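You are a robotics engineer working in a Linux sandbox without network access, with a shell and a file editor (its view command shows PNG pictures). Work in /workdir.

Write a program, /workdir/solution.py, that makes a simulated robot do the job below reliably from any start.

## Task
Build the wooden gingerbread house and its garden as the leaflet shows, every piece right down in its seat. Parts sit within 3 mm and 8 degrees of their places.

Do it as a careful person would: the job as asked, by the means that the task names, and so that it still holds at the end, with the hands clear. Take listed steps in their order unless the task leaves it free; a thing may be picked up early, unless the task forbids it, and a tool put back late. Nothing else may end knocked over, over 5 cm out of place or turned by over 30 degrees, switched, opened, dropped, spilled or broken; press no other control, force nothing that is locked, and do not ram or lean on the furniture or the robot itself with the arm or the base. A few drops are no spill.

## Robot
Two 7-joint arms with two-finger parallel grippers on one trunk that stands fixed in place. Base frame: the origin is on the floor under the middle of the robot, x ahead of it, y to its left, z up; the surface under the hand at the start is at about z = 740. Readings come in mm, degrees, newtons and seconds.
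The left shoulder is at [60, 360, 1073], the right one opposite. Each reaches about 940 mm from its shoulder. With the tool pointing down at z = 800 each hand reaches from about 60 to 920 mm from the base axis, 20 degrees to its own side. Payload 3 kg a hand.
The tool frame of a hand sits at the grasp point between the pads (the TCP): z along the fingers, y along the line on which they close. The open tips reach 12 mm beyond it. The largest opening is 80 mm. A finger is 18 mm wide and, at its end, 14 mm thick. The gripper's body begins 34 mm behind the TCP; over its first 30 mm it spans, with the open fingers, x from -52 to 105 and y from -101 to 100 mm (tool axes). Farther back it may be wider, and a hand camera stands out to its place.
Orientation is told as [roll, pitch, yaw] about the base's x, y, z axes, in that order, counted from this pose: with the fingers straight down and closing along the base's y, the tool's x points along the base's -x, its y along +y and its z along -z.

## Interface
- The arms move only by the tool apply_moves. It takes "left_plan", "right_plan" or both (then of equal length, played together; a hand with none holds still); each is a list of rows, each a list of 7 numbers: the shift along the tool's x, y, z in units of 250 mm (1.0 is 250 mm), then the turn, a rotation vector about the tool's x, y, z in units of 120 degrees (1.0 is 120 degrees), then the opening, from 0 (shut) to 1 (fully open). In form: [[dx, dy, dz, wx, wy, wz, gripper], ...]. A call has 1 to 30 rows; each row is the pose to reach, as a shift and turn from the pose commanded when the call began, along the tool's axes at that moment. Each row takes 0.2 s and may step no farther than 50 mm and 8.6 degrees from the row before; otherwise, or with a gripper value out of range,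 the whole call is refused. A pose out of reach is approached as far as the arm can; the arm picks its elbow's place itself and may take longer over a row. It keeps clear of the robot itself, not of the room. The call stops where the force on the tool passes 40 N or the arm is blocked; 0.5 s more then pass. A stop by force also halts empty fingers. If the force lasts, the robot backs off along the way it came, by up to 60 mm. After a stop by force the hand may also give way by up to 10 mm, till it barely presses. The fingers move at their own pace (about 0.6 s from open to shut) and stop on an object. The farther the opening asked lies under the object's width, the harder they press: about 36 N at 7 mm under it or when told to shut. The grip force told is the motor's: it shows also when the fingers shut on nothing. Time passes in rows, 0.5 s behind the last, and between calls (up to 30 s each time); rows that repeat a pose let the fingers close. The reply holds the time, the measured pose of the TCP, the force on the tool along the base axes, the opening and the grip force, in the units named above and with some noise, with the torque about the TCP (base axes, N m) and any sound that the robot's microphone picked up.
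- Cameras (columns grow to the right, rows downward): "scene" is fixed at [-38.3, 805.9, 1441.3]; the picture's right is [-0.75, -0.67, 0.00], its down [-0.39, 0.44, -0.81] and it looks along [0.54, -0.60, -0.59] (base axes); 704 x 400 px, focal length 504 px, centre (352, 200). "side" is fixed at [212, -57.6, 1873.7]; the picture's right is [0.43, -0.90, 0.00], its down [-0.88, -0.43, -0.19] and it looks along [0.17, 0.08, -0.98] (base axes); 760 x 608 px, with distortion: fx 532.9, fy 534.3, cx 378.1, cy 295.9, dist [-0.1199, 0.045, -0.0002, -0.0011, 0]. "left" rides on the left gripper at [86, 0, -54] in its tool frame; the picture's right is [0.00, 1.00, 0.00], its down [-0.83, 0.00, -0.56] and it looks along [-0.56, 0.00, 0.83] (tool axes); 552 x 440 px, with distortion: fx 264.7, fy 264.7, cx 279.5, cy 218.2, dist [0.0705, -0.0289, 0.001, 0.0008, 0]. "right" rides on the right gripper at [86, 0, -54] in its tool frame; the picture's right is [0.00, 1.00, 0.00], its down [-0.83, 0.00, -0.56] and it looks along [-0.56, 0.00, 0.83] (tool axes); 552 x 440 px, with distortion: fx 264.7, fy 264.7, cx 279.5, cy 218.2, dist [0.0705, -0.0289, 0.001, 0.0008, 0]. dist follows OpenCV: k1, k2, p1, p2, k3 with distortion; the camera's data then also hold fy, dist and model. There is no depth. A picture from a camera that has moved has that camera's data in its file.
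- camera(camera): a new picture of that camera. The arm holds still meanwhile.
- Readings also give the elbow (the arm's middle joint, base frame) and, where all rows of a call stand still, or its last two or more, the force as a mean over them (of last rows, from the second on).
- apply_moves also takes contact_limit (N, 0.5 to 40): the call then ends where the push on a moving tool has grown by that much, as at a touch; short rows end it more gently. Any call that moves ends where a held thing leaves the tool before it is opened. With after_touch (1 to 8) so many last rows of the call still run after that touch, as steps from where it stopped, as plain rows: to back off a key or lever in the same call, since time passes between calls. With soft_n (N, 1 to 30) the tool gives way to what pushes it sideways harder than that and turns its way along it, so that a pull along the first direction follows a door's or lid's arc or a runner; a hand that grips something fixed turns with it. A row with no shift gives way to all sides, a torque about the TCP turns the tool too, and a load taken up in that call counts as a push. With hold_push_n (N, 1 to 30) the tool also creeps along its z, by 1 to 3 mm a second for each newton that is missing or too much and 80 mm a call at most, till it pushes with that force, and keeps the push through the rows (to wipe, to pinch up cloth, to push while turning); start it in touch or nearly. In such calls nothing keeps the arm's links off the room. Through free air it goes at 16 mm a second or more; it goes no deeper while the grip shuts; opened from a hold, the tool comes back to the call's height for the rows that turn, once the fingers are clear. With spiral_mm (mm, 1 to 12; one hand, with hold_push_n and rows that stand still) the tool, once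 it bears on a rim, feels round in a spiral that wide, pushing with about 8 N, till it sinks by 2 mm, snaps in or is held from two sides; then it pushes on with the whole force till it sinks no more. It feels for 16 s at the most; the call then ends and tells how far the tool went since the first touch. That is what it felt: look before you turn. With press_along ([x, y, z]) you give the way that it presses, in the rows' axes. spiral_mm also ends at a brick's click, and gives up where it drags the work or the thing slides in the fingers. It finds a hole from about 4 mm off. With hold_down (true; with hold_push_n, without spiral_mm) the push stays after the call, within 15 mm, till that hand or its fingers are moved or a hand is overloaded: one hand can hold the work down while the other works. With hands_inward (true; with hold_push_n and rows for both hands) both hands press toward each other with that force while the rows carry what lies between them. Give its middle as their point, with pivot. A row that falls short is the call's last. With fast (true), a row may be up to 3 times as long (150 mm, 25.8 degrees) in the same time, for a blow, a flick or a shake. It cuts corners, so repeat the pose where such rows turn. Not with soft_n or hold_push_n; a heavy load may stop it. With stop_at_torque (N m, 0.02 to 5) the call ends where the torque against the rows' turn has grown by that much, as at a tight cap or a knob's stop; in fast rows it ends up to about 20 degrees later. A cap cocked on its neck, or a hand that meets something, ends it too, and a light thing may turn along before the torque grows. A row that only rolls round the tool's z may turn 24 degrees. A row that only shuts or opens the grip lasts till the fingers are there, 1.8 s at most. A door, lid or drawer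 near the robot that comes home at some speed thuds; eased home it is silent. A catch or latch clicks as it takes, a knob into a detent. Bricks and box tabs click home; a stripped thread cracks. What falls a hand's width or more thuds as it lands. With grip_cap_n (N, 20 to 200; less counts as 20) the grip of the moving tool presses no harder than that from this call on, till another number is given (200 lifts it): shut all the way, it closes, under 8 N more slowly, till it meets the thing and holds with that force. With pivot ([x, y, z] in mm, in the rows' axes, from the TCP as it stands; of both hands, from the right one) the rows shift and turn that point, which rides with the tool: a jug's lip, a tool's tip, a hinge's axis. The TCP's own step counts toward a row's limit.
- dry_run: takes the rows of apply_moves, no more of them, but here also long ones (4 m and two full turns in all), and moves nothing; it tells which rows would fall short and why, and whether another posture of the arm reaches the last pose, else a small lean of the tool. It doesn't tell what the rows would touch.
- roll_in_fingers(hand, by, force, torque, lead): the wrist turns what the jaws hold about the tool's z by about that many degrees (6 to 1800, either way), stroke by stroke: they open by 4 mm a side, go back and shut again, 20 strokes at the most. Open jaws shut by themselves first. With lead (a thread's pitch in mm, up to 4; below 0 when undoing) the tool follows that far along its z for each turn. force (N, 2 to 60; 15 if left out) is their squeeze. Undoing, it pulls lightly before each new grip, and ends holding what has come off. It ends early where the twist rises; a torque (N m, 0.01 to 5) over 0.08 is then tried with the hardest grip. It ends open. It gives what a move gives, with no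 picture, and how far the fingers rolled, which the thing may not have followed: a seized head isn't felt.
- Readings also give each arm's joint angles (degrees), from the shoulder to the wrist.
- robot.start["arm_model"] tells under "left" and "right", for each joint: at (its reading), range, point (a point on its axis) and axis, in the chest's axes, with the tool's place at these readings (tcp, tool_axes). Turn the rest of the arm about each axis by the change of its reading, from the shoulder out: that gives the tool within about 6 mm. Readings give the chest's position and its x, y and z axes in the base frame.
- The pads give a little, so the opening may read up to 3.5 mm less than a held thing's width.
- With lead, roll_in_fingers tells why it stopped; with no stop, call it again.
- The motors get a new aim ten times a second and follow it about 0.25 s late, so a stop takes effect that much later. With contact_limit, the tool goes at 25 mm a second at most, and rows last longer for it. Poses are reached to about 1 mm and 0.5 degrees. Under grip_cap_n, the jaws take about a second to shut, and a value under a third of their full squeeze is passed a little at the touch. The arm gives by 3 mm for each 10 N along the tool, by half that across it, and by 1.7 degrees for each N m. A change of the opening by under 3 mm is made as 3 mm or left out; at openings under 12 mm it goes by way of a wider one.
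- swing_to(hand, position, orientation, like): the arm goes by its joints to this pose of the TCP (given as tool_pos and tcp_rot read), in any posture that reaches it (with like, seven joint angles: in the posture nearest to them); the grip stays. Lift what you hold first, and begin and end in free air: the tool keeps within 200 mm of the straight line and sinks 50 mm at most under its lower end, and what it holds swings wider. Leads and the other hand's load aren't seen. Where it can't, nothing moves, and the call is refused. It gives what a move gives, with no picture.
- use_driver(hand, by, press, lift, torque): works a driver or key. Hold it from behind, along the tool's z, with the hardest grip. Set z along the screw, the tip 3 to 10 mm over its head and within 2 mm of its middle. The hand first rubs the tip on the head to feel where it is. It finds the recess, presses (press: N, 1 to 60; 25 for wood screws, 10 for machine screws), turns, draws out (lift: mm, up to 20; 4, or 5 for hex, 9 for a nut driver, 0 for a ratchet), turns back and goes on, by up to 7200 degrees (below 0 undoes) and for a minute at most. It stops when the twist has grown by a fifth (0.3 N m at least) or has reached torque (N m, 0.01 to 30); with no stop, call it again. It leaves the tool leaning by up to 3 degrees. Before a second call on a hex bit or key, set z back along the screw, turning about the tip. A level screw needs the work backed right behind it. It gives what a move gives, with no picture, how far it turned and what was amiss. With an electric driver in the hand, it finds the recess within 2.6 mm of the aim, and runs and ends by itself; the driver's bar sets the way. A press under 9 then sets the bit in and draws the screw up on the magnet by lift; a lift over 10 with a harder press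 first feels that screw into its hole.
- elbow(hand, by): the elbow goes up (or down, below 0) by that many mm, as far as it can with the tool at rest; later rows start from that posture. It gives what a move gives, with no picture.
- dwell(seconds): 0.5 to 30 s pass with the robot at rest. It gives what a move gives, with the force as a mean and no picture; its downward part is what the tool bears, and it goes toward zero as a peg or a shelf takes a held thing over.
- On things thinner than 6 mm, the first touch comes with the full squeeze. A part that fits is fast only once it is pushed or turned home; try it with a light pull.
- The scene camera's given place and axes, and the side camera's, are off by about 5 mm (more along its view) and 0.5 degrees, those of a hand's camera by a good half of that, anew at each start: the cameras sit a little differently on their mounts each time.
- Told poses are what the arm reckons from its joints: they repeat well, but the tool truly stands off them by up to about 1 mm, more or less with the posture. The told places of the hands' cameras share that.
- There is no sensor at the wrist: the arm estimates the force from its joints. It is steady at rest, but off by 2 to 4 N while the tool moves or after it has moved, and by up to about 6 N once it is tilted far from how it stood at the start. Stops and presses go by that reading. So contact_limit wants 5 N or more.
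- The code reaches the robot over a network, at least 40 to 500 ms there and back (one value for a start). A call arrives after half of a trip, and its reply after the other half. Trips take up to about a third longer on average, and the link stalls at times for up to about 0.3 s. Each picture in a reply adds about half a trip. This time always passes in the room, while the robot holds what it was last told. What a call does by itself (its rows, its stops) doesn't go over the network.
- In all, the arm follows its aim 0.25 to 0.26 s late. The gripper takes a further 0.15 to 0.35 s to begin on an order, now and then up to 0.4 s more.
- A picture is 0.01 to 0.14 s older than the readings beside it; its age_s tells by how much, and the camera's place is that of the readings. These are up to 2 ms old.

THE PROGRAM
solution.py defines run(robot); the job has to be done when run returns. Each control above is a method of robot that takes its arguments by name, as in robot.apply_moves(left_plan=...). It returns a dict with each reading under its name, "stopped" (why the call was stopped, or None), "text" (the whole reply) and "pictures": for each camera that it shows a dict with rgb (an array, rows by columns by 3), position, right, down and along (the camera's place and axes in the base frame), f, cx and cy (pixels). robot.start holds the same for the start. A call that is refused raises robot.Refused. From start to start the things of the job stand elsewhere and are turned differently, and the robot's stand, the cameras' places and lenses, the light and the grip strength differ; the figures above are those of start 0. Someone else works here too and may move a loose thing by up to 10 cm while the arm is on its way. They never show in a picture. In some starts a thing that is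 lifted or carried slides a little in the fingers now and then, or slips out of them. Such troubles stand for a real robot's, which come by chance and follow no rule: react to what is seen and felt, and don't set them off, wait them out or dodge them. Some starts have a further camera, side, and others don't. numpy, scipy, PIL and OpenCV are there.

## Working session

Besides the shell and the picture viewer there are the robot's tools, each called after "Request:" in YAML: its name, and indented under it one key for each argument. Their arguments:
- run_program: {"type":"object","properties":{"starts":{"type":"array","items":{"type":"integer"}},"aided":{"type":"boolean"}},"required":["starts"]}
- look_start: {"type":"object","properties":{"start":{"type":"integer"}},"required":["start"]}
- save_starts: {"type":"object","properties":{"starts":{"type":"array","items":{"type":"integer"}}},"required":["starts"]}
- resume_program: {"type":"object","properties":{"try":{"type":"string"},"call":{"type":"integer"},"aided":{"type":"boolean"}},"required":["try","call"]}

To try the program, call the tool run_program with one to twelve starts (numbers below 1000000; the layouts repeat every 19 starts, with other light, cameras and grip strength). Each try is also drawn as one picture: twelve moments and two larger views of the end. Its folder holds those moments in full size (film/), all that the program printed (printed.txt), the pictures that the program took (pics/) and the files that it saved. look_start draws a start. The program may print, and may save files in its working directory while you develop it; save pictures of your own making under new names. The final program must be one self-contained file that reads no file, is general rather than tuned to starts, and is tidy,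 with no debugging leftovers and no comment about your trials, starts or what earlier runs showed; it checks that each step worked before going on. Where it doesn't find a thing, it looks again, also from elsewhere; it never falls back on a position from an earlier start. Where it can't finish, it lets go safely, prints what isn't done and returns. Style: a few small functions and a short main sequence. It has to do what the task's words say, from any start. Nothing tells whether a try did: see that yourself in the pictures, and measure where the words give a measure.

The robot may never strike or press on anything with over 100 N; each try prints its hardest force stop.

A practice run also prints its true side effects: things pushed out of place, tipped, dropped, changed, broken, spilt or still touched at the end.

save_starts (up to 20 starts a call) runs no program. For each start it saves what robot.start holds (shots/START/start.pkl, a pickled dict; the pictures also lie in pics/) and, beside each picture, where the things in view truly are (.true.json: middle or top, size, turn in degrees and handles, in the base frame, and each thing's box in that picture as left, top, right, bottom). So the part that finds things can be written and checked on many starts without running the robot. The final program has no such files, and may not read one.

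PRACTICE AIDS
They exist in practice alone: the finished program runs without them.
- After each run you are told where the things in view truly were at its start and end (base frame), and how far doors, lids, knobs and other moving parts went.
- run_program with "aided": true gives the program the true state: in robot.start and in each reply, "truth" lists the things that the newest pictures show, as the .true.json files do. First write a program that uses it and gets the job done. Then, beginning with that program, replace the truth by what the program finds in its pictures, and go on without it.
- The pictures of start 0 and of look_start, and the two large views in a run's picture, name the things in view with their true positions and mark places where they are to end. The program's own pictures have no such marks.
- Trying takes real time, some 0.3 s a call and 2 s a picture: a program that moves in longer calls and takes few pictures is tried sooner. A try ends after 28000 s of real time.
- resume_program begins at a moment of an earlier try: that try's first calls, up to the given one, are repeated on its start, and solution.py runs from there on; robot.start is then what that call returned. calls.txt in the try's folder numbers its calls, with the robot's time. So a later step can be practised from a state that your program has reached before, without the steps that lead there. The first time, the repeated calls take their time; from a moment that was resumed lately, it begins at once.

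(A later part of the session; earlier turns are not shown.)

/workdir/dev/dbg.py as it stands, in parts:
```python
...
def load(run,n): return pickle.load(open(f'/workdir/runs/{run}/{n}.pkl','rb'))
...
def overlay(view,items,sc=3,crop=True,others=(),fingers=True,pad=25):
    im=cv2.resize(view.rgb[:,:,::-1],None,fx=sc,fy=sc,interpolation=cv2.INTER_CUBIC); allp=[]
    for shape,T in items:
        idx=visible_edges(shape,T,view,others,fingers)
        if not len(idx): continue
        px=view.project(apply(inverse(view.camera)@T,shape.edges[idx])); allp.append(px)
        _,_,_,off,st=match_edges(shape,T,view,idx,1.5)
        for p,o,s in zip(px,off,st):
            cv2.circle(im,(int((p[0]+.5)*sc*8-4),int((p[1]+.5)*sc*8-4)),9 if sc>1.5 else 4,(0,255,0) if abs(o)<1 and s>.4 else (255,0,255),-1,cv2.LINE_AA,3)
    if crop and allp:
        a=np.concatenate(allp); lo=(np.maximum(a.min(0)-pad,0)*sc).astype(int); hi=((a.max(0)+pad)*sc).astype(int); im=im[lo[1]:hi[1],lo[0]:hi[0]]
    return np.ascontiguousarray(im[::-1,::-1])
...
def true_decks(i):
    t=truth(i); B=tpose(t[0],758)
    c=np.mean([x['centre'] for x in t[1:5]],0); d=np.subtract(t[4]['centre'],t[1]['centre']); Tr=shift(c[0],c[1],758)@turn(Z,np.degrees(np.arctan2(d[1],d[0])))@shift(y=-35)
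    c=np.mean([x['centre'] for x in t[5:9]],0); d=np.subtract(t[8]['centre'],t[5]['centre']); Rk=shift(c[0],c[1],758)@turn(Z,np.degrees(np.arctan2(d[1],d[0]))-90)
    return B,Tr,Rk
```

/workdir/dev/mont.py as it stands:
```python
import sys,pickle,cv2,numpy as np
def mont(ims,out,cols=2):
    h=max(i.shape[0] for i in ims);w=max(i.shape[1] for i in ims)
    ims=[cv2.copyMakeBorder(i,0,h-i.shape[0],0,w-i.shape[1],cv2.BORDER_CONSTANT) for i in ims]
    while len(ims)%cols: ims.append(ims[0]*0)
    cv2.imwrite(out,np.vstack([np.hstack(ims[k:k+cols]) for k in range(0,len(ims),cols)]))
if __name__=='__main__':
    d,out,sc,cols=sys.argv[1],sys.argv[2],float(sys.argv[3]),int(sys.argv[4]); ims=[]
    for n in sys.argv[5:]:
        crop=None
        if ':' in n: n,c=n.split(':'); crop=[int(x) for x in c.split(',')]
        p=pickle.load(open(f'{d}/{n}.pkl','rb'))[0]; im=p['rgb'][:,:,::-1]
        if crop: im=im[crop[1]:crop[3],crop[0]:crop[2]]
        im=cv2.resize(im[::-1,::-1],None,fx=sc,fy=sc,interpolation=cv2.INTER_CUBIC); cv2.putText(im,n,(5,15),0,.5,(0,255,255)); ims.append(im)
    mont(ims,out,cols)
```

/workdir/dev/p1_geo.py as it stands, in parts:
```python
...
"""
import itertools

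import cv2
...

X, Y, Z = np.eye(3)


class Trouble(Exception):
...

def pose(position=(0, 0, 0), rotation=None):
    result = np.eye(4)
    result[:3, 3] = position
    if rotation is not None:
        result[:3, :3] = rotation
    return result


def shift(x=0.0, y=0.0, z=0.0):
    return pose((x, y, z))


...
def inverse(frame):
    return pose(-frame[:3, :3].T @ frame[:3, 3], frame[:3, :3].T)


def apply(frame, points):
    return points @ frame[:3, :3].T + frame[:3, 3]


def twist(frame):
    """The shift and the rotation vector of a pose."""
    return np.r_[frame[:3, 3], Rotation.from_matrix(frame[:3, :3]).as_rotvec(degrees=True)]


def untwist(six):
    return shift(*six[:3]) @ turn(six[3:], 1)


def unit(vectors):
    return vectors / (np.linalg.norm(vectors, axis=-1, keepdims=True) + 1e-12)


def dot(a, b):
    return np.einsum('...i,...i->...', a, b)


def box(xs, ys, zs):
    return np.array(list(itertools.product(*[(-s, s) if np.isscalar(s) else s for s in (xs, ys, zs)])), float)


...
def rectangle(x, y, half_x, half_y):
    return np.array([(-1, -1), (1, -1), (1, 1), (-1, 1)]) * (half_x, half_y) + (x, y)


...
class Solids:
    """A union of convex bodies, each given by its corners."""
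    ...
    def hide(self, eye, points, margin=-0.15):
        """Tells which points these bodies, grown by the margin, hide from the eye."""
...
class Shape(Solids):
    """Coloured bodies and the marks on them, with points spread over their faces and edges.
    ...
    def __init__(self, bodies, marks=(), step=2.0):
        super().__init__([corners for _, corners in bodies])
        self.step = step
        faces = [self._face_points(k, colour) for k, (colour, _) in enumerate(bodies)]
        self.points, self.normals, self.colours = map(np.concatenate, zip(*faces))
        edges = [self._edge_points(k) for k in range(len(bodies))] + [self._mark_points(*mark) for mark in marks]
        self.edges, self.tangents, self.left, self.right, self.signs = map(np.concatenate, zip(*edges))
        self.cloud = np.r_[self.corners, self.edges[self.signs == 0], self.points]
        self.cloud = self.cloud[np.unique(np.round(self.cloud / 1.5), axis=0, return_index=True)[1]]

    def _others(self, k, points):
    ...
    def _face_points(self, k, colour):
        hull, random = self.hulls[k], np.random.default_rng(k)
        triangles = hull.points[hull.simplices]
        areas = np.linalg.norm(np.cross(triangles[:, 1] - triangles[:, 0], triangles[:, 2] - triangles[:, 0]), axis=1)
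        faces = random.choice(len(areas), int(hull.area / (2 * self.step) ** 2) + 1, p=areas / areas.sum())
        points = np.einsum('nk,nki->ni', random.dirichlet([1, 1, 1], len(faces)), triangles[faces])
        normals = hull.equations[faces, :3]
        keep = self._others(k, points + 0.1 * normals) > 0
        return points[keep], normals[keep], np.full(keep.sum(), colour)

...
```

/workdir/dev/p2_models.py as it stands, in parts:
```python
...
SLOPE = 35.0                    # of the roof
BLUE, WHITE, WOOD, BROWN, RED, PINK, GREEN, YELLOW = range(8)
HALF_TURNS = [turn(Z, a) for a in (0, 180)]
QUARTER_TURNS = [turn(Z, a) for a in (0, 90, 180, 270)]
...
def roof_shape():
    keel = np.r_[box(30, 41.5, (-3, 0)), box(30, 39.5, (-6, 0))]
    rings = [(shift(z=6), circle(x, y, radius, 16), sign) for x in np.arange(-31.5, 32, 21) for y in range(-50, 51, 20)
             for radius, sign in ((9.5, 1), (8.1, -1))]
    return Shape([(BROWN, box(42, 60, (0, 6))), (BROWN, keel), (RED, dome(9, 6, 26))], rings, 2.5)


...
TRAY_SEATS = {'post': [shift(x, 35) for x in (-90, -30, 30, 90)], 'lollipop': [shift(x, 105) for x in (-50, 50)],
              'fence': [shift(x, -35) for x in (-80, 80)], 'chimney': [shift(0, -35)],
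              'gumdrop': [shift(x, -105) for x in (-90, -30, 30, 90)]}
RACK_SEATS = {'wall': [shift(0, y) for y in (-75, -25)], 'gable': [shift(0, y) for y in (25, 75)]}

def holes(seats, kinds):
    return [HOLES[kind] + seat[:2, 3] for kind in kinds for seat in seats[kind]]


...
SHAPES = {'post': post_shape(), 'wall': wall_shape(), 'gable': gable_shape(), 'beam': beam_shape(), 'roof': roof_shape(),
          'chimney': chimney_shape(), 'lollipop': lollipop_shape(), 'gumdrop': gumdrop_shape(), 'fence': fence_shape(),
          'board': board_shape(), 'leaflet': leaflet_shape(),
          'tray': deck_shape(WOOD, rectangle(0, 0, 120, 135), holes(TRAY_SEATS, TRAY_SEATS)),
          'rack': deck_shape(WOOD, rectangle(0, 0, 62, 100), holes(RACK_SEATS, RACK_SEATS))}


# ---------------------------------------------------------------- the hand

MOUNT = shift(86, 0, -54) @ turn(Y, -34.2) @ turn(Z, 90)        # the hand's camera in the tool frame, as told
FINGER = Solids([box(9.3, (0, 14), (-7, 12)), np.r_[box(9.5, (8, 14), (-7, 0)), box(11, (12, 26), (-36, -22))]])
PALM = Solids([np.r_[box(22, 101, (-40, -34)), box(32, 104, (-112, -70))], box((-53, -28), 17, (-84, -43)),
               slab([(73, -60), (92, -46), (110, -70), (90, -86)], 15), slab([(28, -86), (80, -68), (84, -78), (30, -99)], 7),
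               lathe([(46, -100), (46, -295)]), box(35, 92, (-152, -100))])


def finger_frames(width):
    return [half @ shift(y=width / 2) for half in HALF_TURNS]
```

```bash
cd /workdir/dev; python - <<'E'
s=open('p1_geo.py').read()
s=s.replace("import itertools\n","import functools\nimport itertools\n")
s=s.replace("X, Y, Z = np.eye(3)\n","X, Y, Z = np.eye(3)\nRANDOM = np.random.default_rng(0)\n")
s=s.replace("""        self.step = step
        faces =""","""        self.bodies, self.marks, self.step = list(bodies), list(marks), step
        faces =""")
s=s.replace("""        hull, random = self.hulls[k], np.random.default_rng(k)
""","""        hull = self.hulls[k]
""").replace("faces = random.choice","faces = RANDOM.choice").replace("random.dirichlet","RANDOM.dirichlet")
open('p1_geo.py','w').write(s)
s=open('p2_models.py').read()
s=s.replace("BLUE, WHITE, WOOD, BROWN, RED, PINK, GREEN, YELLOW = range(8)\n",
"""WHITE, WOOD, BROWN, ICED, RED, PINK, GREEN, BLACK = range(8)
CHROMAS = np.array([(0.2, -0.21, 0.1), (0.36, -0.46, 0.1), (0.6, -0.62, 0.16), (0.44, -0.32, 0.17),
                    (1.1, -0.27, 0.32), (0.7, 0.0, 0.3), (-0.55, -0.55, 0.32)])    # log r/g, log b/g against the table; spread
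""")
s=s.replace("Shape([(BROWN, box(42, 60, (0, 6))), (BROWN, keel)","Shape([(ICED, box(42, 60, (0, 6))), (ICED, keel)")
s=s.replace("""RACK_SEATS = {'wall': [shift(0, y) for y in (-75, -25)], 'gable': [shift(0, y) for y in (25, 75)]}""",
"""RACK_SEATS = {'wall': [shift(0, y, -13) for y in (-75, -25)], 'gable': [shift(0, y, -13) for y in (25, 75)]}""")
s=s.replace("rectangle(0, 0, 62, 100), holes(RACK_SEATS, RACK_SEATS))}\n","""rectangle(0, 0, 62, 100), holes(RACK_SEATS, RACK_SEATS))}
STOCK = {'board': [], 'tray': [(kind, seat) for kind in ('post', 'lollipop', 'fence') for seat in TRAY_SEATS[kind]],
         'rack': [(kind, seat) for kind in RACK_SEATS for seat in RACK_SEATS[kind]]}      # what each deck holds at first


def stocked(deck):
    \"\"\"The shape of a deck together with the parts that it holds at first.\"\"\"
    items = [(SHAPES[kind], seat) for kind, seat in [(deck, pose())] + STOCK[deck]]
    return Shape([(colour, apply(seat, corners)) for shape, seat in items for colour, corners in shape.bodies],
                 [(seat @ frame, *rest) for shape, seat in items for frame, *rest in shape.marks], 4.0)
""")
s=s.rstrip()+"\n\n\n"
s=s.replace("""def finger_frames(width):""","""PALM_FACE = Solids([box(22, 101, (-40, -34))])


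def finger_frames(width):""").replace("-100))])\n\n\nPALM_FACE","-100))])\nPALM_FACE")
open('p2_models.py','w').write(s)
E
cat > p3_vision.py <<'E'
# ---------------------------------------------------------------- pictures

def chroma(rgb):
    logs = np.log(rgb.astype(np.float32) + 12)
    return logs[..., ::2] - logs[..., 1:2]


class View:
    """A picture of a hand's camera, with the pose and the opening of that hand."""

    def __init__(self, picture, hand):
        self.hand, self.width = hand, hand.width
        self.image = cv2.GaussianBlur(picture['rgb'].astype(np.float32), (0, 0), 0.7)
        self.size = np.array(self.image.shape[1::-1])
        self.focal = np.array([picture['f'], picture['fy']], np.float32)
        self.centre = np.array([picture['cx'], picture['cy']], np.float32)
        self.distortion = np.array(picture['dist'], np.float32)
        axes = Rotation.from_matrix(np.c_[picture['right'], picture['down'], picture['along']]).as_matrix()
        self.tool = pose(picture['position'], axes) @ inverse(MOUNT)

    @property
    def camera(self):
        return self.tool @ self.hand.mount

    @functools.cached_property
    def colours(self):
        """For each pixel and colour, 1 for a match down to -1 for none."""
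        off = np.linalg.norm((chroma(self.image) - self.hand.tint)[:, :, None] - CHROMAS[:, :2], axis=3) / CHROMAS[:, 2]
        return (2 / (1 + np.dstack([off, self.image.max(2) / 80]) ** 4) - 1).astype(np.float32)

    @functools.cached_property
    def grain(self):
        """For each pixel, a complex number with twice the angle of its gradient, and a size of 1 at a clear edge."""
        slopes = cv2.Sobel(self.image, -1, 1, 0, scale=1 / 8) + 1j * cv2.Sobel(self.image, -1, 0, 1, scale=1 / 8)
        grain = (slopes ** 2).sum(2) / ((np.abs(slopes) ** 2).sum(2) + 40)
        return cv2.GaussianBlur(grain.real, (0, 0), 1) + 1j * cv2.GaussianBlur(grain.imag, (0, 0), 1)

    def project(self, points):
        """Pixels of points in the camera's frame."""
        depth = np.maximum(points[..., 2], 1e-3)
        x, y = np.clip(points[..., 0] / depth, -1.6, 1.6), np.clip(points[..., 1] / depth, -1.6, 1.6)
        k1, k2, p1, p2, k3 = self.distortion
        r2 = x * x + y * y
        radial = 1 + r2 * (k1 + r2 * (k2 + r2 * k3))
        bent = np.stack([x * radial + 2 * p1 * x * y + p2 * (r2 + 2 * x * x),
                         y * radial + 2 * p2 * x * y + p1 * (r2 + 2 * y * y)], -1)
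        return (bent * self.focal + self.centre).astype(np.float32)

    def rays(self, pixels):
        """Directions in the base frame, for pixels."""
        flat = cv2.undistortPoints(((pixels - self.centre) / self.focal)[:, None], np.eye(3), self.distortion)[:, 0]
        return unit(np.c_[flat, np.ones(len(flat))]) @ self.camera[:3, :3].T

    def framed(self, pixels, border=4):
        return ((pixels > border) & (pixels < self.size - 1 - border)).all(-1)

    def shows(self, points, others=(), fingers=True):
        """Tells which points of the camera's frame lie in the picture, clear of the hand and of other things."""
        seen = self.framed(self.project(points))
        hand = [(FINGER, self.tool @ frame) for frame in finger_frames(self.width)] + [(PALM_FACE, self.tool)]
        for solids, frame, margin in [(*o, 0.7) for o in hand * fingers] + [(*o, -0.15) for o in others]:
            to_local = inverse(frame) @ self.camera
            seen[seen] = ~solids.hide(to_local[:3, 3], apply(to_local, points[seen]), margin)
        return seen

    def clear(self, others, fingers=True):
        """A map of the pixels that neither the hand nor these things cover."""
        covered = np.zeros(self.image.shape[:2], np.uint8)
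        hand = [(FINGER, self.tool @ frame) for frame in finger_frames(self.width)] + [(PALM_FACE, self.tool)]
        for solids, frame in hand * fingers + list(others):
            for hull in solids.hulls:
                corners = apply(inverse(self.camera) @ frame, hull.points)
                if (corners[:, 2] > 5).sum() > 2:
                    outline = cv2.convexHull(self.project(corners[corners[:, 2] > 5]).round().astype(np.int32))
                    cv2.fillConvexPoly(covered, outline, 1)
        return cv2.dilate(covered, np.ones((5, 5))) == 0


# ---------------------------------------------------------------- fitting shapes to edges

def visible_edges(shape, frame, view, others=()):
    """Numbers of the shape's edge points that should show in the view."""
    eye = (inverse(frame) @ view.camera)[:3, 3]
    rays = unit(shape.edges - eye)
    left, right = dot(shape.left, rays), dot(shape.right, rays)
    sharp = (dot(shape.left, shape.right) < 0.85) | (shape.signs != 0)
    facing = np.minimum(left, right) < np.where(shape.signs != 0, -0.25, 0)
    index = np.flatnonzero(np.where(sharp, facing & (np.abs(dot(shape.tangents, rays)) < 0.97), left * right < 0))
    points = apply(inverse(view.camera) @ frame, shape.edges[index])
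    return index[view.shows(points, [(shape, frame), *others], shape is not PADS)]


def match_edges(shape, frame, view, index, reach):
    """Looks across each edge point for the picture's edge, up to reach pixels away.

    Gives the points and their cross directions in the shape's frame, the mm to a pixel,
    the offsets found in pixels and a weight for each.
    """
    to_camera = inverse(view.camera) @ frame
    points, sums = shape.edges[index], shape.left[index] + shape.right[index]
    rays = unit(points - inverse(to_camera)[:3, 3])
    smooth = (dot(shape.left, shape.right)[index] >= 0.85) & (shape.signs[index] == 0)
    across = unit(np.where(smooth[:, None], sums - rays * dot(sums, rays)[:, None], np.cross(rays, shape.tangents[index])))
    seen = apply(to_camera, points)
    pixels = view.project(seen)
    stride = view.project(seen + 0.2 * across @ to_camera[:3, :3].T) - pixels
    scale = 0.2 / (np.linalg.norm(stride, axis=1) + 1e-9)
    offsets = np.arange(-reach - 1, reach + 1.1, 0.5, dtype=np.float32)
    maps = pixels[:, None] + unit(stride)[:, None] * offsets[:, None]
    profile = cv2.remap(view.image, maps.astype(np.float32), None, cv2.INTER_CUBIC, borderMode=cv2.BORDER_REPLICATE)
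    change = profile[:, 2:] - profile[:, :-2]
    slope = np.linalg.norm(change, axis=2)
    before, peak, after = slope[:, :-2], slope[:, 1:-1], slope[:, 2:]
    allowed = (peak >= before) & (peak > after) & (shape.signs[index, None] * change[:, 1:-1].sum(2) <= 0)
    strength = peak ** 2 / (peak ** 2 + 8.0 ** 2) * allowed
    best = np.argmax(strength * peak ** 0.25 * np.exp(-(offsets[2:-2] / reach) ** 2), axis=1)
    at = np.arange(len(best)), best
    fraction = (after[at] - before[at]) / (2 * (2 * peak[at] - before[at] - after[at]) + 1e-6)
    return points, across, scale, offsets[2:-2][best] + 0.5 * np.clip(fraction, -1, 1), strength[at]


def edge_equations(shape, frame, view, index, reach):
    """Weighted linear equations for the twist, in the shape's frame, that lays its edges on the picture's."""
    points, across, scale, offsets, strength = match_edges(shape, frame, view, index, reach)
    noise = 0.3 + 0.25 * reach
    weight = np.sqrt(strength / (1 + (offsets / (0.35 * reach)) ** 2) ** 2 * np.minimum(1, shape.step / scale / 3)) / noise
    rows = np.c_[across, np.radians(np.cross(points, across))] / scale[:, None]
    return rows * weight[:, None], offsets * weight, strength * (np.abs(offsets) < 1.2)


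def adjoint(frame):
    """Turns a twist told in this frame into the same twist told in the outer one."""
    rotation = frame[:3, :3]
    return np.block([[rotation, np.radians(np.cross(frame[:3, 3], rotation.T).T)], [np.zeros((3, 3)), rotation]])


def fit(shape, guess, views, spread, axes=None, others=(), reaches=(6, 4, 3, 2, 1.5, 1.5), start=None):
    """Fits a shape's pose to the edges in the views.

    The pose may differ from the guess by about spread: three shifts and three turns, told in the frame
    axes. Gives the pose and the share of the shape's edges that were found.
    """
    axes = pose(apply(guess, shape.middle)) if axes is None else axes
    six = np.zeros(6) if start is None else twist(inverse(axes) @ start @ inverse(guess) @ axes)
    for turn_number, reach in enumerate(reaches):
        frame = axes @ untwist(six) @ inverse(axes) @ guess
        if turn_number % 2 == 0:
            indices = [visible_edges(shape, frame, view, others) for view in views]
        parts = [edge_equations(shape, frame, view, index, reach) for view, index in zip(views, indices) if len(index) > 3]
        if not parts:
            return guess, 0.0
        rows, values, found = map(np.concatenate, zip(*parts))
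        rows = rows @ adjoint(inverse(frame) @ axes @ shift(*six[:3]))
        prior = 1 / np.square(spread)
        six = six + np.linalg.solve(rows.T @ rows + np.diag(prior), rows.T @ values - prior * six)
    return axes @ untwist(six) @ inverse(axes) @ guess, found.sum() / (len(found) + 8)


# ---------------------------------------------------------------- searching for shapes

def jittered(frames, pivot, spread, count):
    """Copies of the poses, each shifted and turned at random about that point of it."""
    frames = np.repeat(frames, count, axis=0)
    six = RANDOM.normal(size=(len(frames), 6)) * spread * (np.arange(len(frames)) % count > 0)[:, None]
    pivots = frames[:, :3, :3] @ pivot + frames[:, :3, 3]
    frames[:, :3, :3] = Rotation.from_rotvec(six[:, 3:], degrees=True).as_matrix() @ frames[:, :3, :3]
    frames[:, :3, 3] = pivots + six[:, :3] - frames[:, :3, :3] @ pivot
    return frames


def likeness(shape, frames, views, clear):
    """How well the shape's colours and edges match the clear parts of the views, at each of many poses: 2 at best."""
    faces = np.linspace(0, len(shape.points) - 1, 90).astype(int)
    edges = np.linspace(0, len(shape.edges) - 1, 200).astype(int)
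    sums = np.zeros((4, len(frames)))
    for view, usable in zip(views, clear):
        local = (inverse(view.camera) @ frames).astype(np.float32)
        near = view.framed(view.project(local[:, :3, :3] @ shape.middle + local[:, :3, 3]), -shape.radius / 2)
        rotations, origins = local[near, :3, :3].transpose(0, 2, 1), local[near, None, :3, 3]

        def sample(points, normals):
            points = points.astype(np.float32) @ rotations + origins
            pixels = view.project(points)
            column, row = np.clip(pixels + 0.5, 0, view.size - 1).astype(int).transpose(2, 0, 1)
            facing = [-dot(unit(points), n.astype(np.float32) @ rotations) for n in normals]
            return points, pixels, (row, column), usable[row, column] & view.framed(pixels), facing

        _, _, at, seen, (facing,) = sample(shape.points[faces], [shape.normals[faces]])
        weight = seen * np.maximum(facing, 0)
        sums[:2, near] += (weight * view.colours[(*at, shape.colours[faces])]).sum(1), weight.sum(1)
        points, pixels, at, seen, (left, right) = sample(shape.edges[edges], [shape.left[edges], shape.right[edges]])
        sharp = (dot(shape.left, shape.right)[edges] < 0.85) | (shape.signs[edges] != 0)
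        weight = seen * np.where(left * right < 0, 1, 0.5 * sharp * (left > 0))
        along = unit(view.project(points + shape.tangents[edges].astype(np.float32) @ rotations) - pixels)
        sums[2:, near] += (weight * -(view.grain[at] * (along[..., 0] - 1j * along[..., 1]) ** 2).real).sum(1), weight.sum(1)
    return sums[0] / (sums[1] + 5) + 1.5 * sums[2] / (sums[3] + 10)


def climb(shape, frames, views, clear, spread, keep=40):
    """Improves the likeliest of many poses by ever smaller random steps; gives them and their scores, best first."""
    scores = likeness(shape, frames, views, clear)
    frames = frames[np.argsort(-scores)[:keep]]
    for scale in (1, 0.7, 0.5, 0.3, 0.2, 0.1):
        brood = jittered(frames, shape.middle, scale * np.asarray(spread), 16)
        scores = likeness(shape, brood, views, clear).reshape(-1, 16)
        frames, scores = brood[16 * np.arange(len(frames)) + scores.argmax(1)], scores.max(1)
    order = np.argsort(-scores)
    return frames[order], scores[order]


def calibrate(hand, views, decks):
    """Refines where the hand's camera sits, from the finger pads and from the decks that the views show."""
    spread = np.r_[[5, 5, 5, 0.5, 0.5, 0.5], [9, 9, 0.4, 0.03, 0.03, 3] * len(decks),
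                   [0.35, 0.35, 0.35, 0.04, 0.04, 0.04] * len(views)]
    errors, mount, tools = np.zeros(len(spread)), hand.mount, [view.tool for view in views]
    for reach in (6, 4, 3, 2, 1.5, 1.5, 1.5):
        matrix, vector, sixes = np.diag(spread ** -2.0), -errors / spread ** 2, errors.reshape(-1, 6)
        for k, (view, tool) in enumerate(zip(views, tools), 1 + len(decks)):
            view.tool = tool @ untwist(sixes[k])
            targets = [(shape, frame @ untwist(sixes[j]), j) for j, (shape, frame) in enumerate(decks, 1)]
            for shape, frame, j in targets + [(PADS, view.tool, 0)]:
                index = visible_edges(shape, frame, view)
                if len(index) > 10:
                    rows, values, _ = edge_equations(shape, frame, view, index, reach)
                    full = np.zeros((len(rows), len(sixes), 6))
                    full[:, j] = rows
                    full[:, [0, k] if j else [0]] = -(rows @ adjoint(inverse(frame) @ view.tool))[:, None]
                    full = full.reshape(len(rows), -1)
                    matrix, vector = matrix + full.T @ full, vector + full.T @ values
            view.tool = tool
        errors = errors + np.linalg.solve(matrix, vector)
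        hand.mount = untwist(errors[:6]) @ mount
    return errors.reshape(-1, 6)


def find_pads(hand, views):
    """Finds roughly where the hand's camera sits, from the pads of the open fingers; also the table's tint."""
    tints = np.concatenate([chroma(view.image[:280:4, ::4]).reshape(-1, 2) for view in views])
    hand.tint = np.median(tints[tints[:, 1] - tints[:, 0] > 0.2], axis=0)
    view = copy.copy(views[0])
    view.image = np.mean([other.image for other in views], axis=0)
    guesses = jittered(view.tool[None], np.zeros(3), [5, 5, 5, 0, 0, 0], 3000)
    frames, _ = climb(PADS, guesses, [view], [view.clear([], False)], [1.5, 1.5, 1.5, 0, 0, 0], 10)
    hand.mount = inverse(frames[0]) @ view.camera


E
sed -i 's/^import functools/import copy\nimport functools/' p1_geo.py
python - <<'E'
s=open('/workdir/dev/p2_models.py').read()
s=s.replace("PALM_FACE = Solids([box(22, 101, (-40, -34))])\n","PALM_FACE = Solids([box(22, 101, (-40, -34))])\nPADS = Shape([(BLACK, apply(half, box(8.7, (40, 48.5), (-6, 11)))) for half in HALF_TURNS], step=1.0)       # when open\n")
open('/workdir/dev/p2_models.py','w').write(s)
s=open('/workdir/dev/dbg.py').read()
s=s.replace("view.rgb[:,:,::-1]","view.image[:,:,::-1].astype(np.uint8)").replace("visible_edges(shape,T,view,others,fingers)","visible_edges(shape,T,view,others)")
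s+='''
class H:
    def __init__(s,mount=MOUNT,width=80): s.mount=mount; s.width=width; s.tint=np.array([-.165,.205])
def survey_views(i):
    hs={'left':H(),'right':H()}; vs={'left':[],'right':[]}
    for s,p,o in load(f'005_start{i}','survey'): vs[s].append(View(p,hs[s]))
    return hs,vs
'''
open('/workdir/dev/dbg.py','w').write(s)
E
cat > t4.py <<'E'
from dbg import *
ST={k:stocked(k) for k in STOCK}
ims=[];out={}
for i in (0,1,3,5,8,14,16,17):
    B,Tr,Rk=true_decks(i); hs,vs=survey_views(i)
    for sd in hs:
        t=time.time(); h=hs[sd]; find_pads(h,vs[sd]); m0=h.mount; t1=time.time()
        keep=PADS.step; PADS.step=1e-4
        e=calibrate(h,vs[sd],[(SHAPES['board'],B),(ST['tray'],Tr)]); PADS.step=keep
        print(i,sd,twist(m0@inverse(MOUNT))[:3],twist(h.mount@inverse(MOUNT)),e[1,:3],e[3:,:3].std().round(2),round(t1-t,1),round(time.time()-t1,1))
        out[i,sd]=h.mount
        if len(ims)<8:
            h.mount=m0
            ims.append(overlay(vs[sd][0],[(PADS,vs[sd][0].tool)],sc=4,pad=10)[:,:260])
pickle.dump(out,open('cal1.pkl','wb'))
mont(ims,'../pics/a.png',4)
E
python t4.py
```

```text
0 left [ 1.29  2.94 -1.09] [ 1.53  3.05 -0.79  0.28 -0.14 -0.16] [-0.63  0.45  0.04] 0.11 0.3 0.2
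0 right [ 2.91  0.14 -5.65] [ 2.83  1.54 -3.89  0.1  -0.02 -0.27] [-0.16 -1.51  0.17] 0.29 0.3 0.4
1 left [ 2.1  -2.75 -4.79] [ 2.95 -2.15 -5.52  0.05 -0.08  0.35] [0.22 0.37 0.06] 0.1 0.3 0.2
1 right [-2.27  1.43 -0.79] [-1.45  0.3   1.42 -0.03  0.07  0.16] [0.34 2.24 0.04] 0.13 0.3 0.4
3 left [-5.26 -1.17  5.02] [-7.15 -0.62  3.72  0.26 -0.08  0.51] [-1.35  1.22  0.39] 0.24 0.3 0.1
3 right [-4.23 -0.62  8.19] [-4.45 -0.69  9.03 -0.02 -0.13 -0.19] [-0.33 -0.55  0.05] 0.14 0.2 0.4
5 left [1.21 0.25 3.43] [ 1.99 -0.9   3.29 -0.35  0.1  -0.35] [ 0.1  -1.14  0.05] 0.13 0.3 0.2
5 right [ 3.61  1.48 -7.66] [ 3.34  3.16 -6.08  0.11 -0.26  0.16] [-0.76  0.83  0.08] 0.19 0.2 0.3
8 left [-1.31 -0.15  1.73] [-1.37  0.29  2.34  0.48 -0.01 -0.07] [-0.35 -1.43  0.07] 0.16 0.3 0.2
8 right [ 0.69  2.09 -3.33] [ 1.11  3.65 -2.27  0.22  0.36  0.02] [-1.79 -0.27  0.11] 0.11 0.2 0.4
14 left [3.48 4.66 0.58] [ 2.    7.09 -1.11 -0.07 -0.01  0.18] [ 1.74  1.08 -0.03] 0.14 0.3 0.1
14 right [ 1.83  2.73 -5.73] [ 1.81  3.75 -4.3   0.12 -0.11  0.03] [-0.31  0.4   0.01] 0.08 0.2 0.3
16 left [-1.49 -1.11 -4.3 ] [-0.58 -1.26 -3.79 -0.19  0.    0.22] [ 0.89 -0.01 -0.01] 0.19 0.3 0.1
16 right [-5.39 -4.26  4.48] [-4.8  -4.    6.12 -0.23 -0.42  0.15] [-0.2  -0.48  0.13] 0.09 0.2 0.4
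17 left [ 0.68  0.55 -4.72] [-0.61  2.24 -5.67 -0.17 -0.02 -0.25] [-0.96 -0.93  0.05] 0.13 0.3 0.2
17 right [ 0.6  -0.78 -0.8 ] [ 0.19  0.58  1.6   0.07  0.27 -0.21] [ 0.96 -0.17  0.16] 0.18 0.2 0.4
```

View /workdir/pics/a.png

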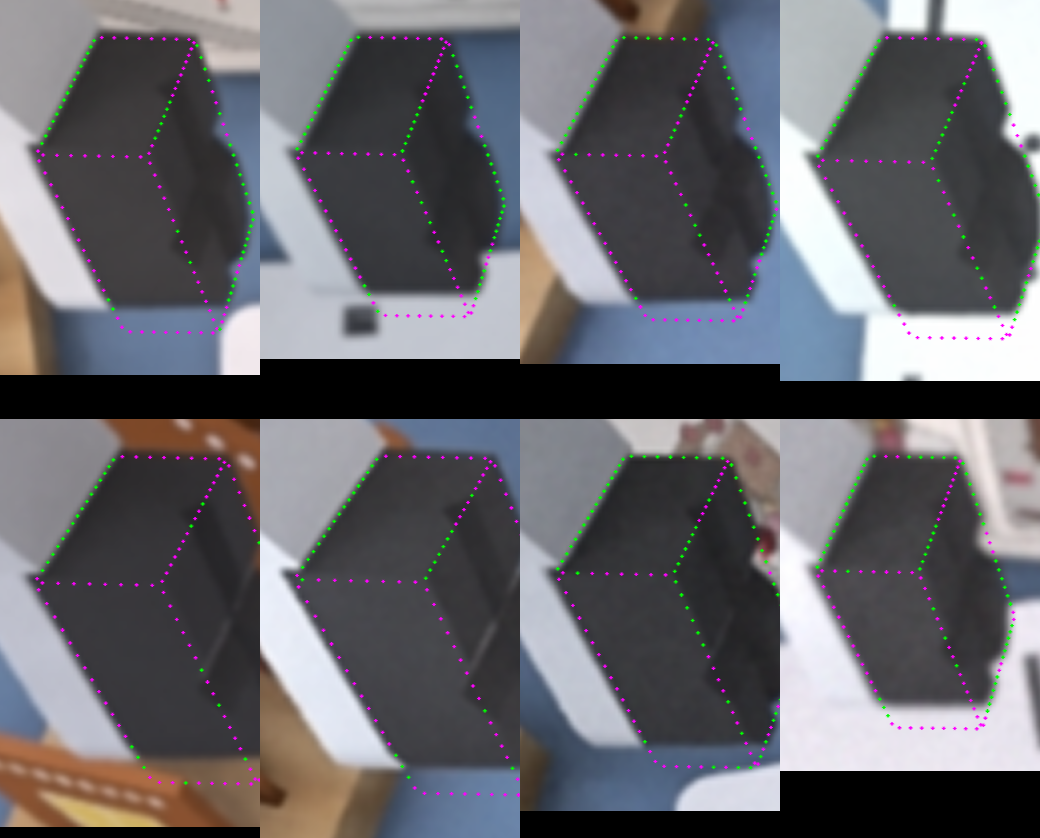

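```bash
cd /workdir/dev; cat > t5.py <<'E'
from dbg import *
import dbg
from scipy.optimize import least_squares
ST={k:stocked(k) for k in STOCK}
cal=pickle.load(open('cal1.pkl','rb'))
def mk(p):
    a,zt,zb,yo,yi,yb=p
    c=np.array([(x,y,z) for x in(-a,a) for y,z in((yi,zb),(yi,zt),(yo,zt),(yo,zb))])
    return Shape([(BLACK,apply(h,c)) for h in HALF_TURNS],step=1.0)
data=[]
for i in (0,1,3,5,8,14,16,17):
    hs,vs=survey_views(i)
    for sd in hs:
        v=copy.copy(vs[sd][0]); v.image=np.mean([o.image for o in vs[sd]],0); find_pads(hs[sd],vs[sd]); data.append((i,sd,v,vs[sd]))
def groups(s,idx):
    e=s.edges[idx]; t=np.abs(s.tangents[idx]); y=np.abs(e[:,1]); g=np.full(len(idx),-1)
    g[(t[:,1]>.9)&(e[:,0]>0)&(e[:,2]>0)&(y>42)]=0
    g[(t[:,2]>.9)&(e[:,0]>0)&(y>45)&(e[:,2]<5)]=1
    g[(t[:,0]>.9)&(e[:,2]<0)&(y>45)&(abs(e[:,0])<7)]=2
    g[(t[:,1]>.9)&(e[:,0]<0)&(e[:,2]<0)&(y>41)&(y<47)]=3
    g[(t[:,2]>.9)&(e[:,0]<0)&(y<45)&(e[:,2]<-2)]=4
    g[(t[:,0]>.9)&(e[:,2]>0)&(y<45)&(abs(e[:,0])>4)]=5
    return g
p=np.array([8.7,8.5,-6.3,48.8,40,0])
for p in ([8.7,8.5,-6.3,48.8,40,0],[8.7,8.8,-7.3,48.8,40,0],[8.7,9,-8.5,48.5,40,0],[8.7,8.3,-7.8,48.3,40,0]):
    s=mk(p); dbg.PADS=s; R=[];D=[]
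    for i,sd,v,vs in data:
        h=v.hand; m0=h.mount
        f,sc=fit(s,v.tool,[v],[5,5,5,.01,.01,.01],axes=v.tool); h.mount=inverse(f)@v.camera
        # use board-only rotation
        h.mount=pose(h.mount[:3,3],cal[i,sd][:3,:3]); 
        f,sc=fit(s,v.tool,[v],[5,5,5,.01,.01,.01],axes=v.tool); h.mount=inverse(f)@v.camera
        idx=visible_edges(s,v.tool,v); pt,ac,scale,off,st=match_edges(s,v.tool,v,idx,3); g=groups(s,idx)
        out=np.sign(dot(ac,s.left[idx]+s.right[idx]))*off*scale
        R.append([np.median(out[g==k]) for k in range(6)]); D.append(h.mount[:3,3]-cal[i,sd][:3,3])
    print(p,'res',np.mean(R,0),np.std(R,0),'diff',np.mean(D,0),np.std(D,0))
E
python t5.py
```

```text
[8.7, 8.5, -6.3, 48.8, 40, 0] res [ 0.02  0.47 -0.15  0.24  0.04  0.32] [0.11 0.14 0.13 0.09 0.1  0.18] diff [ 0.57 -0.63 -1.14] [0.81 0.94 1.23]
[8.7, 8.8, -7.3, 48.8, 40, 0] res [-0.82  0.53 -0.19  0.14 -0.    0.32] [0.13 0.16 0.12 0.05 0.08 0.09] diff [ 0.68 -0.62 -2.08] [0.88 0.97 1.17]
[8.7, 9, -8.5, 48.5, 40, 0] res [-0.14  0.66 -0.11  0.07  0.07 -0.13] [0.26 0.22 0.14 0.05 0.12 0.07] diff [ 0.48 -0.58 -3.09] [0.96 0.99 1.13]
[8.7, 8.3, -7.8, 48.3, 40, 0] res [-0.71  0.75  0.02  0.01  0.04  0.44] [0.2  0.25 0.01 0.07 0.06 0.07] diff [ 0.57 -0.65 -2.37] [0.89 0.95 1.2 ]
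```

```bash
cd /workdir/dev; df -h /workdir | tail -1; du -sh ../runs; ls ../runs/005_start0/pics | head -4; cat ../runs/005_start0/pics/$(ls ../runs/005_start0/pics | grep json | tail -1); head -5 ../runs/005_start0/calls.txt | cut -c1-200
python - <<'E'
s=open('/workdir/dev/p2_models.py').read()
s=s.replace("box(8.7, (40, 48.5), (-6, 11))","box(8.8, (39.8, 49), (-5.6, 9.1))")
open('/workdir/dev/p2_models.py','w').write(s)
s=open('/workdir/dev/p1_geo.py').read()
s=s.replace("""        self.cloud = self.cloud[np.unique(np.round(self.cloud / 1.5), axis=0, return_index=True)[1]]
""","""        self.cloud = self.cloud[np.unique(np.round(self.cloud / 3), axis=0, return_index=True)[1]]

    @functools.cached_property
    def rests(self):
        \"\"\"The poses in which the shape can rest on the plane z = 0.\"\"\"
        hull, centre, found = ConvexHull(self.corners), self.points.mean(0), {}
        for normal, offset in zip(hull.equations[:, :3], hull.equations[:, 3]):
            foot = centre - normal * (centre @ normal + offset)
            if (hull.equations[:, :3] @ foot + hull.equations[:, 3]).max() < 1e-6:
                rotation = Rotation.align_vectors([-Z], [normal])[0].as_matrix()
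                found.setdefault(round(normal[2] * 8), pose(-rotation @ foot, rotation))
        return np.array(list(found.values()))
""")
open('/workdir/dev/p1_geo.py','w').write(s)
E
python - <<'E'
import sys; sys.path.insert(0,'/workdir/dev')
from dbg import *
for k,s in SHAPES.items(): print(k,len(s.cloud),len(s.edges),[(r[2,:3].round(2).tolist(),round(float(r[2,3]),1)) for r in s.rests])
E
```

```text
/dev/vda        252G  1.7G   80G   3% /
231M	../runs
000_left.json
000_left.png
000_right.json
000_right.png
{"position": [419.6, -520.7, 1131.2], "right": [-0.0007, 1.0, 0.0019], "down": [0.9772, 0.0003, 0.2121], "along": [0.2121, 0.002, -0.9772], "f": 264.7, "cx": 279.5, "cy": 218.2, "fy": 264.7, "dist": [0.0705, -0.0289, 0.001, 0.0008, 0], "model": "radial", "age_s": 0.069}1 1.1 s apply_moves
2 2.2 s apply_moves
3 4.6 s apply_moves
4 6.1 s apply_moves
5 6.3 s camera
post 601 668 [([1.0, -0.0, 0.0], 10.0), ([-0.0, 0.0, -1.0], 70.0), ([0.0, 0.0, 1.0], 12.0)]
wall 875 782 [([-0.0, 0.0, -1.0], 86.0), ([-1.0, 0.0, 0.0], 39.5), ([0.0, 0.0, 1.0], 0.0)]
gable 1617 1088 [([0.0, 0.0, 1.0], 0.0), ([0.87, 0.0, 0.5], 41.8), ([-0.49, 0.0, -0.87], 114.5), ([-0.0, -1.0, 0.0], 3.0), ([-0.0, 0.0, -1.0], 127.5)]
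beam 586 378 [([0.0, 1.0, 0.0], 60.0), ([-0.0, 0.0, -1.0], 20.0), ([0.0, 0.0, 1.0], 6.0)]
roof 1320 1770 [([0.0, 0.32, -0.95], 25.1), ([0.45, 0.0, -0.89], 24.1), ([0.0, 1.0, 0.0], 60.0), ([0.0, 0.0, 1.0], 6.0)]
chimney 370 412 [([1.0, 0.0, 0.07], 10.0), ([-0.0, 0.0, -1.0], 35.0), ([0.0, 0.0, 1.0], 11.0)]
lollipop 420 495 [([-0.0, -1.0, 0.03], 3.8), ([-0.98, 0.0, 0.18], 5.4), ([0.0, 0.0, 1.0], 12.0), ([0.13, 0.0, -0.99], 79.3)]
gumdrop 205 888 [([-0.99, 0.13, 0.0], 8.9), ([-0.15, 0.12, -0.98], 20.0), ([0.0, 0.0, 1.0], 12.0)]
fence 477 528 [([1.0, 0.0, 0.0], 28.0), ([0.81, 0.0, 0.59], 22.6), ([-0.0, 0.0, -1.0], 34.0), ([0.74, 0.0, -0.68], 39.6), ([0.0, 0.0, 1.0], 12.0)]
board 3496 980 [([-0.0, -1.0, 0.0], 105.0), ([0.0, 0.0, 1.0], 18.0), ([-0.0, 0.0, -1.0], -0.0)]
leaflet 1988 492 [([-0.0, -0.87, 0.5], 1.0), ([1.0, 0.0, 0.0], 215.0), ([-0.0, -0.5, -0.87], 297.0), ([0.0, 0.5, 0.87], -0.0), ([0.0, 0.87, -0.5], 0.0)]
tray 3936 916 [([0.0, 0.0, 1.0], 18.0), ([0.0, 1.0, 0.0], 135.0), ([-0.0, 0.0, -1.0], -0.0)]
rack 1848 712 [([0.0, 0.0, 1.0], 18.0), ([0.0, 1.0, 0.0], 100.0), ([-0.0, 0.0, -1.0], 0.0)]
```

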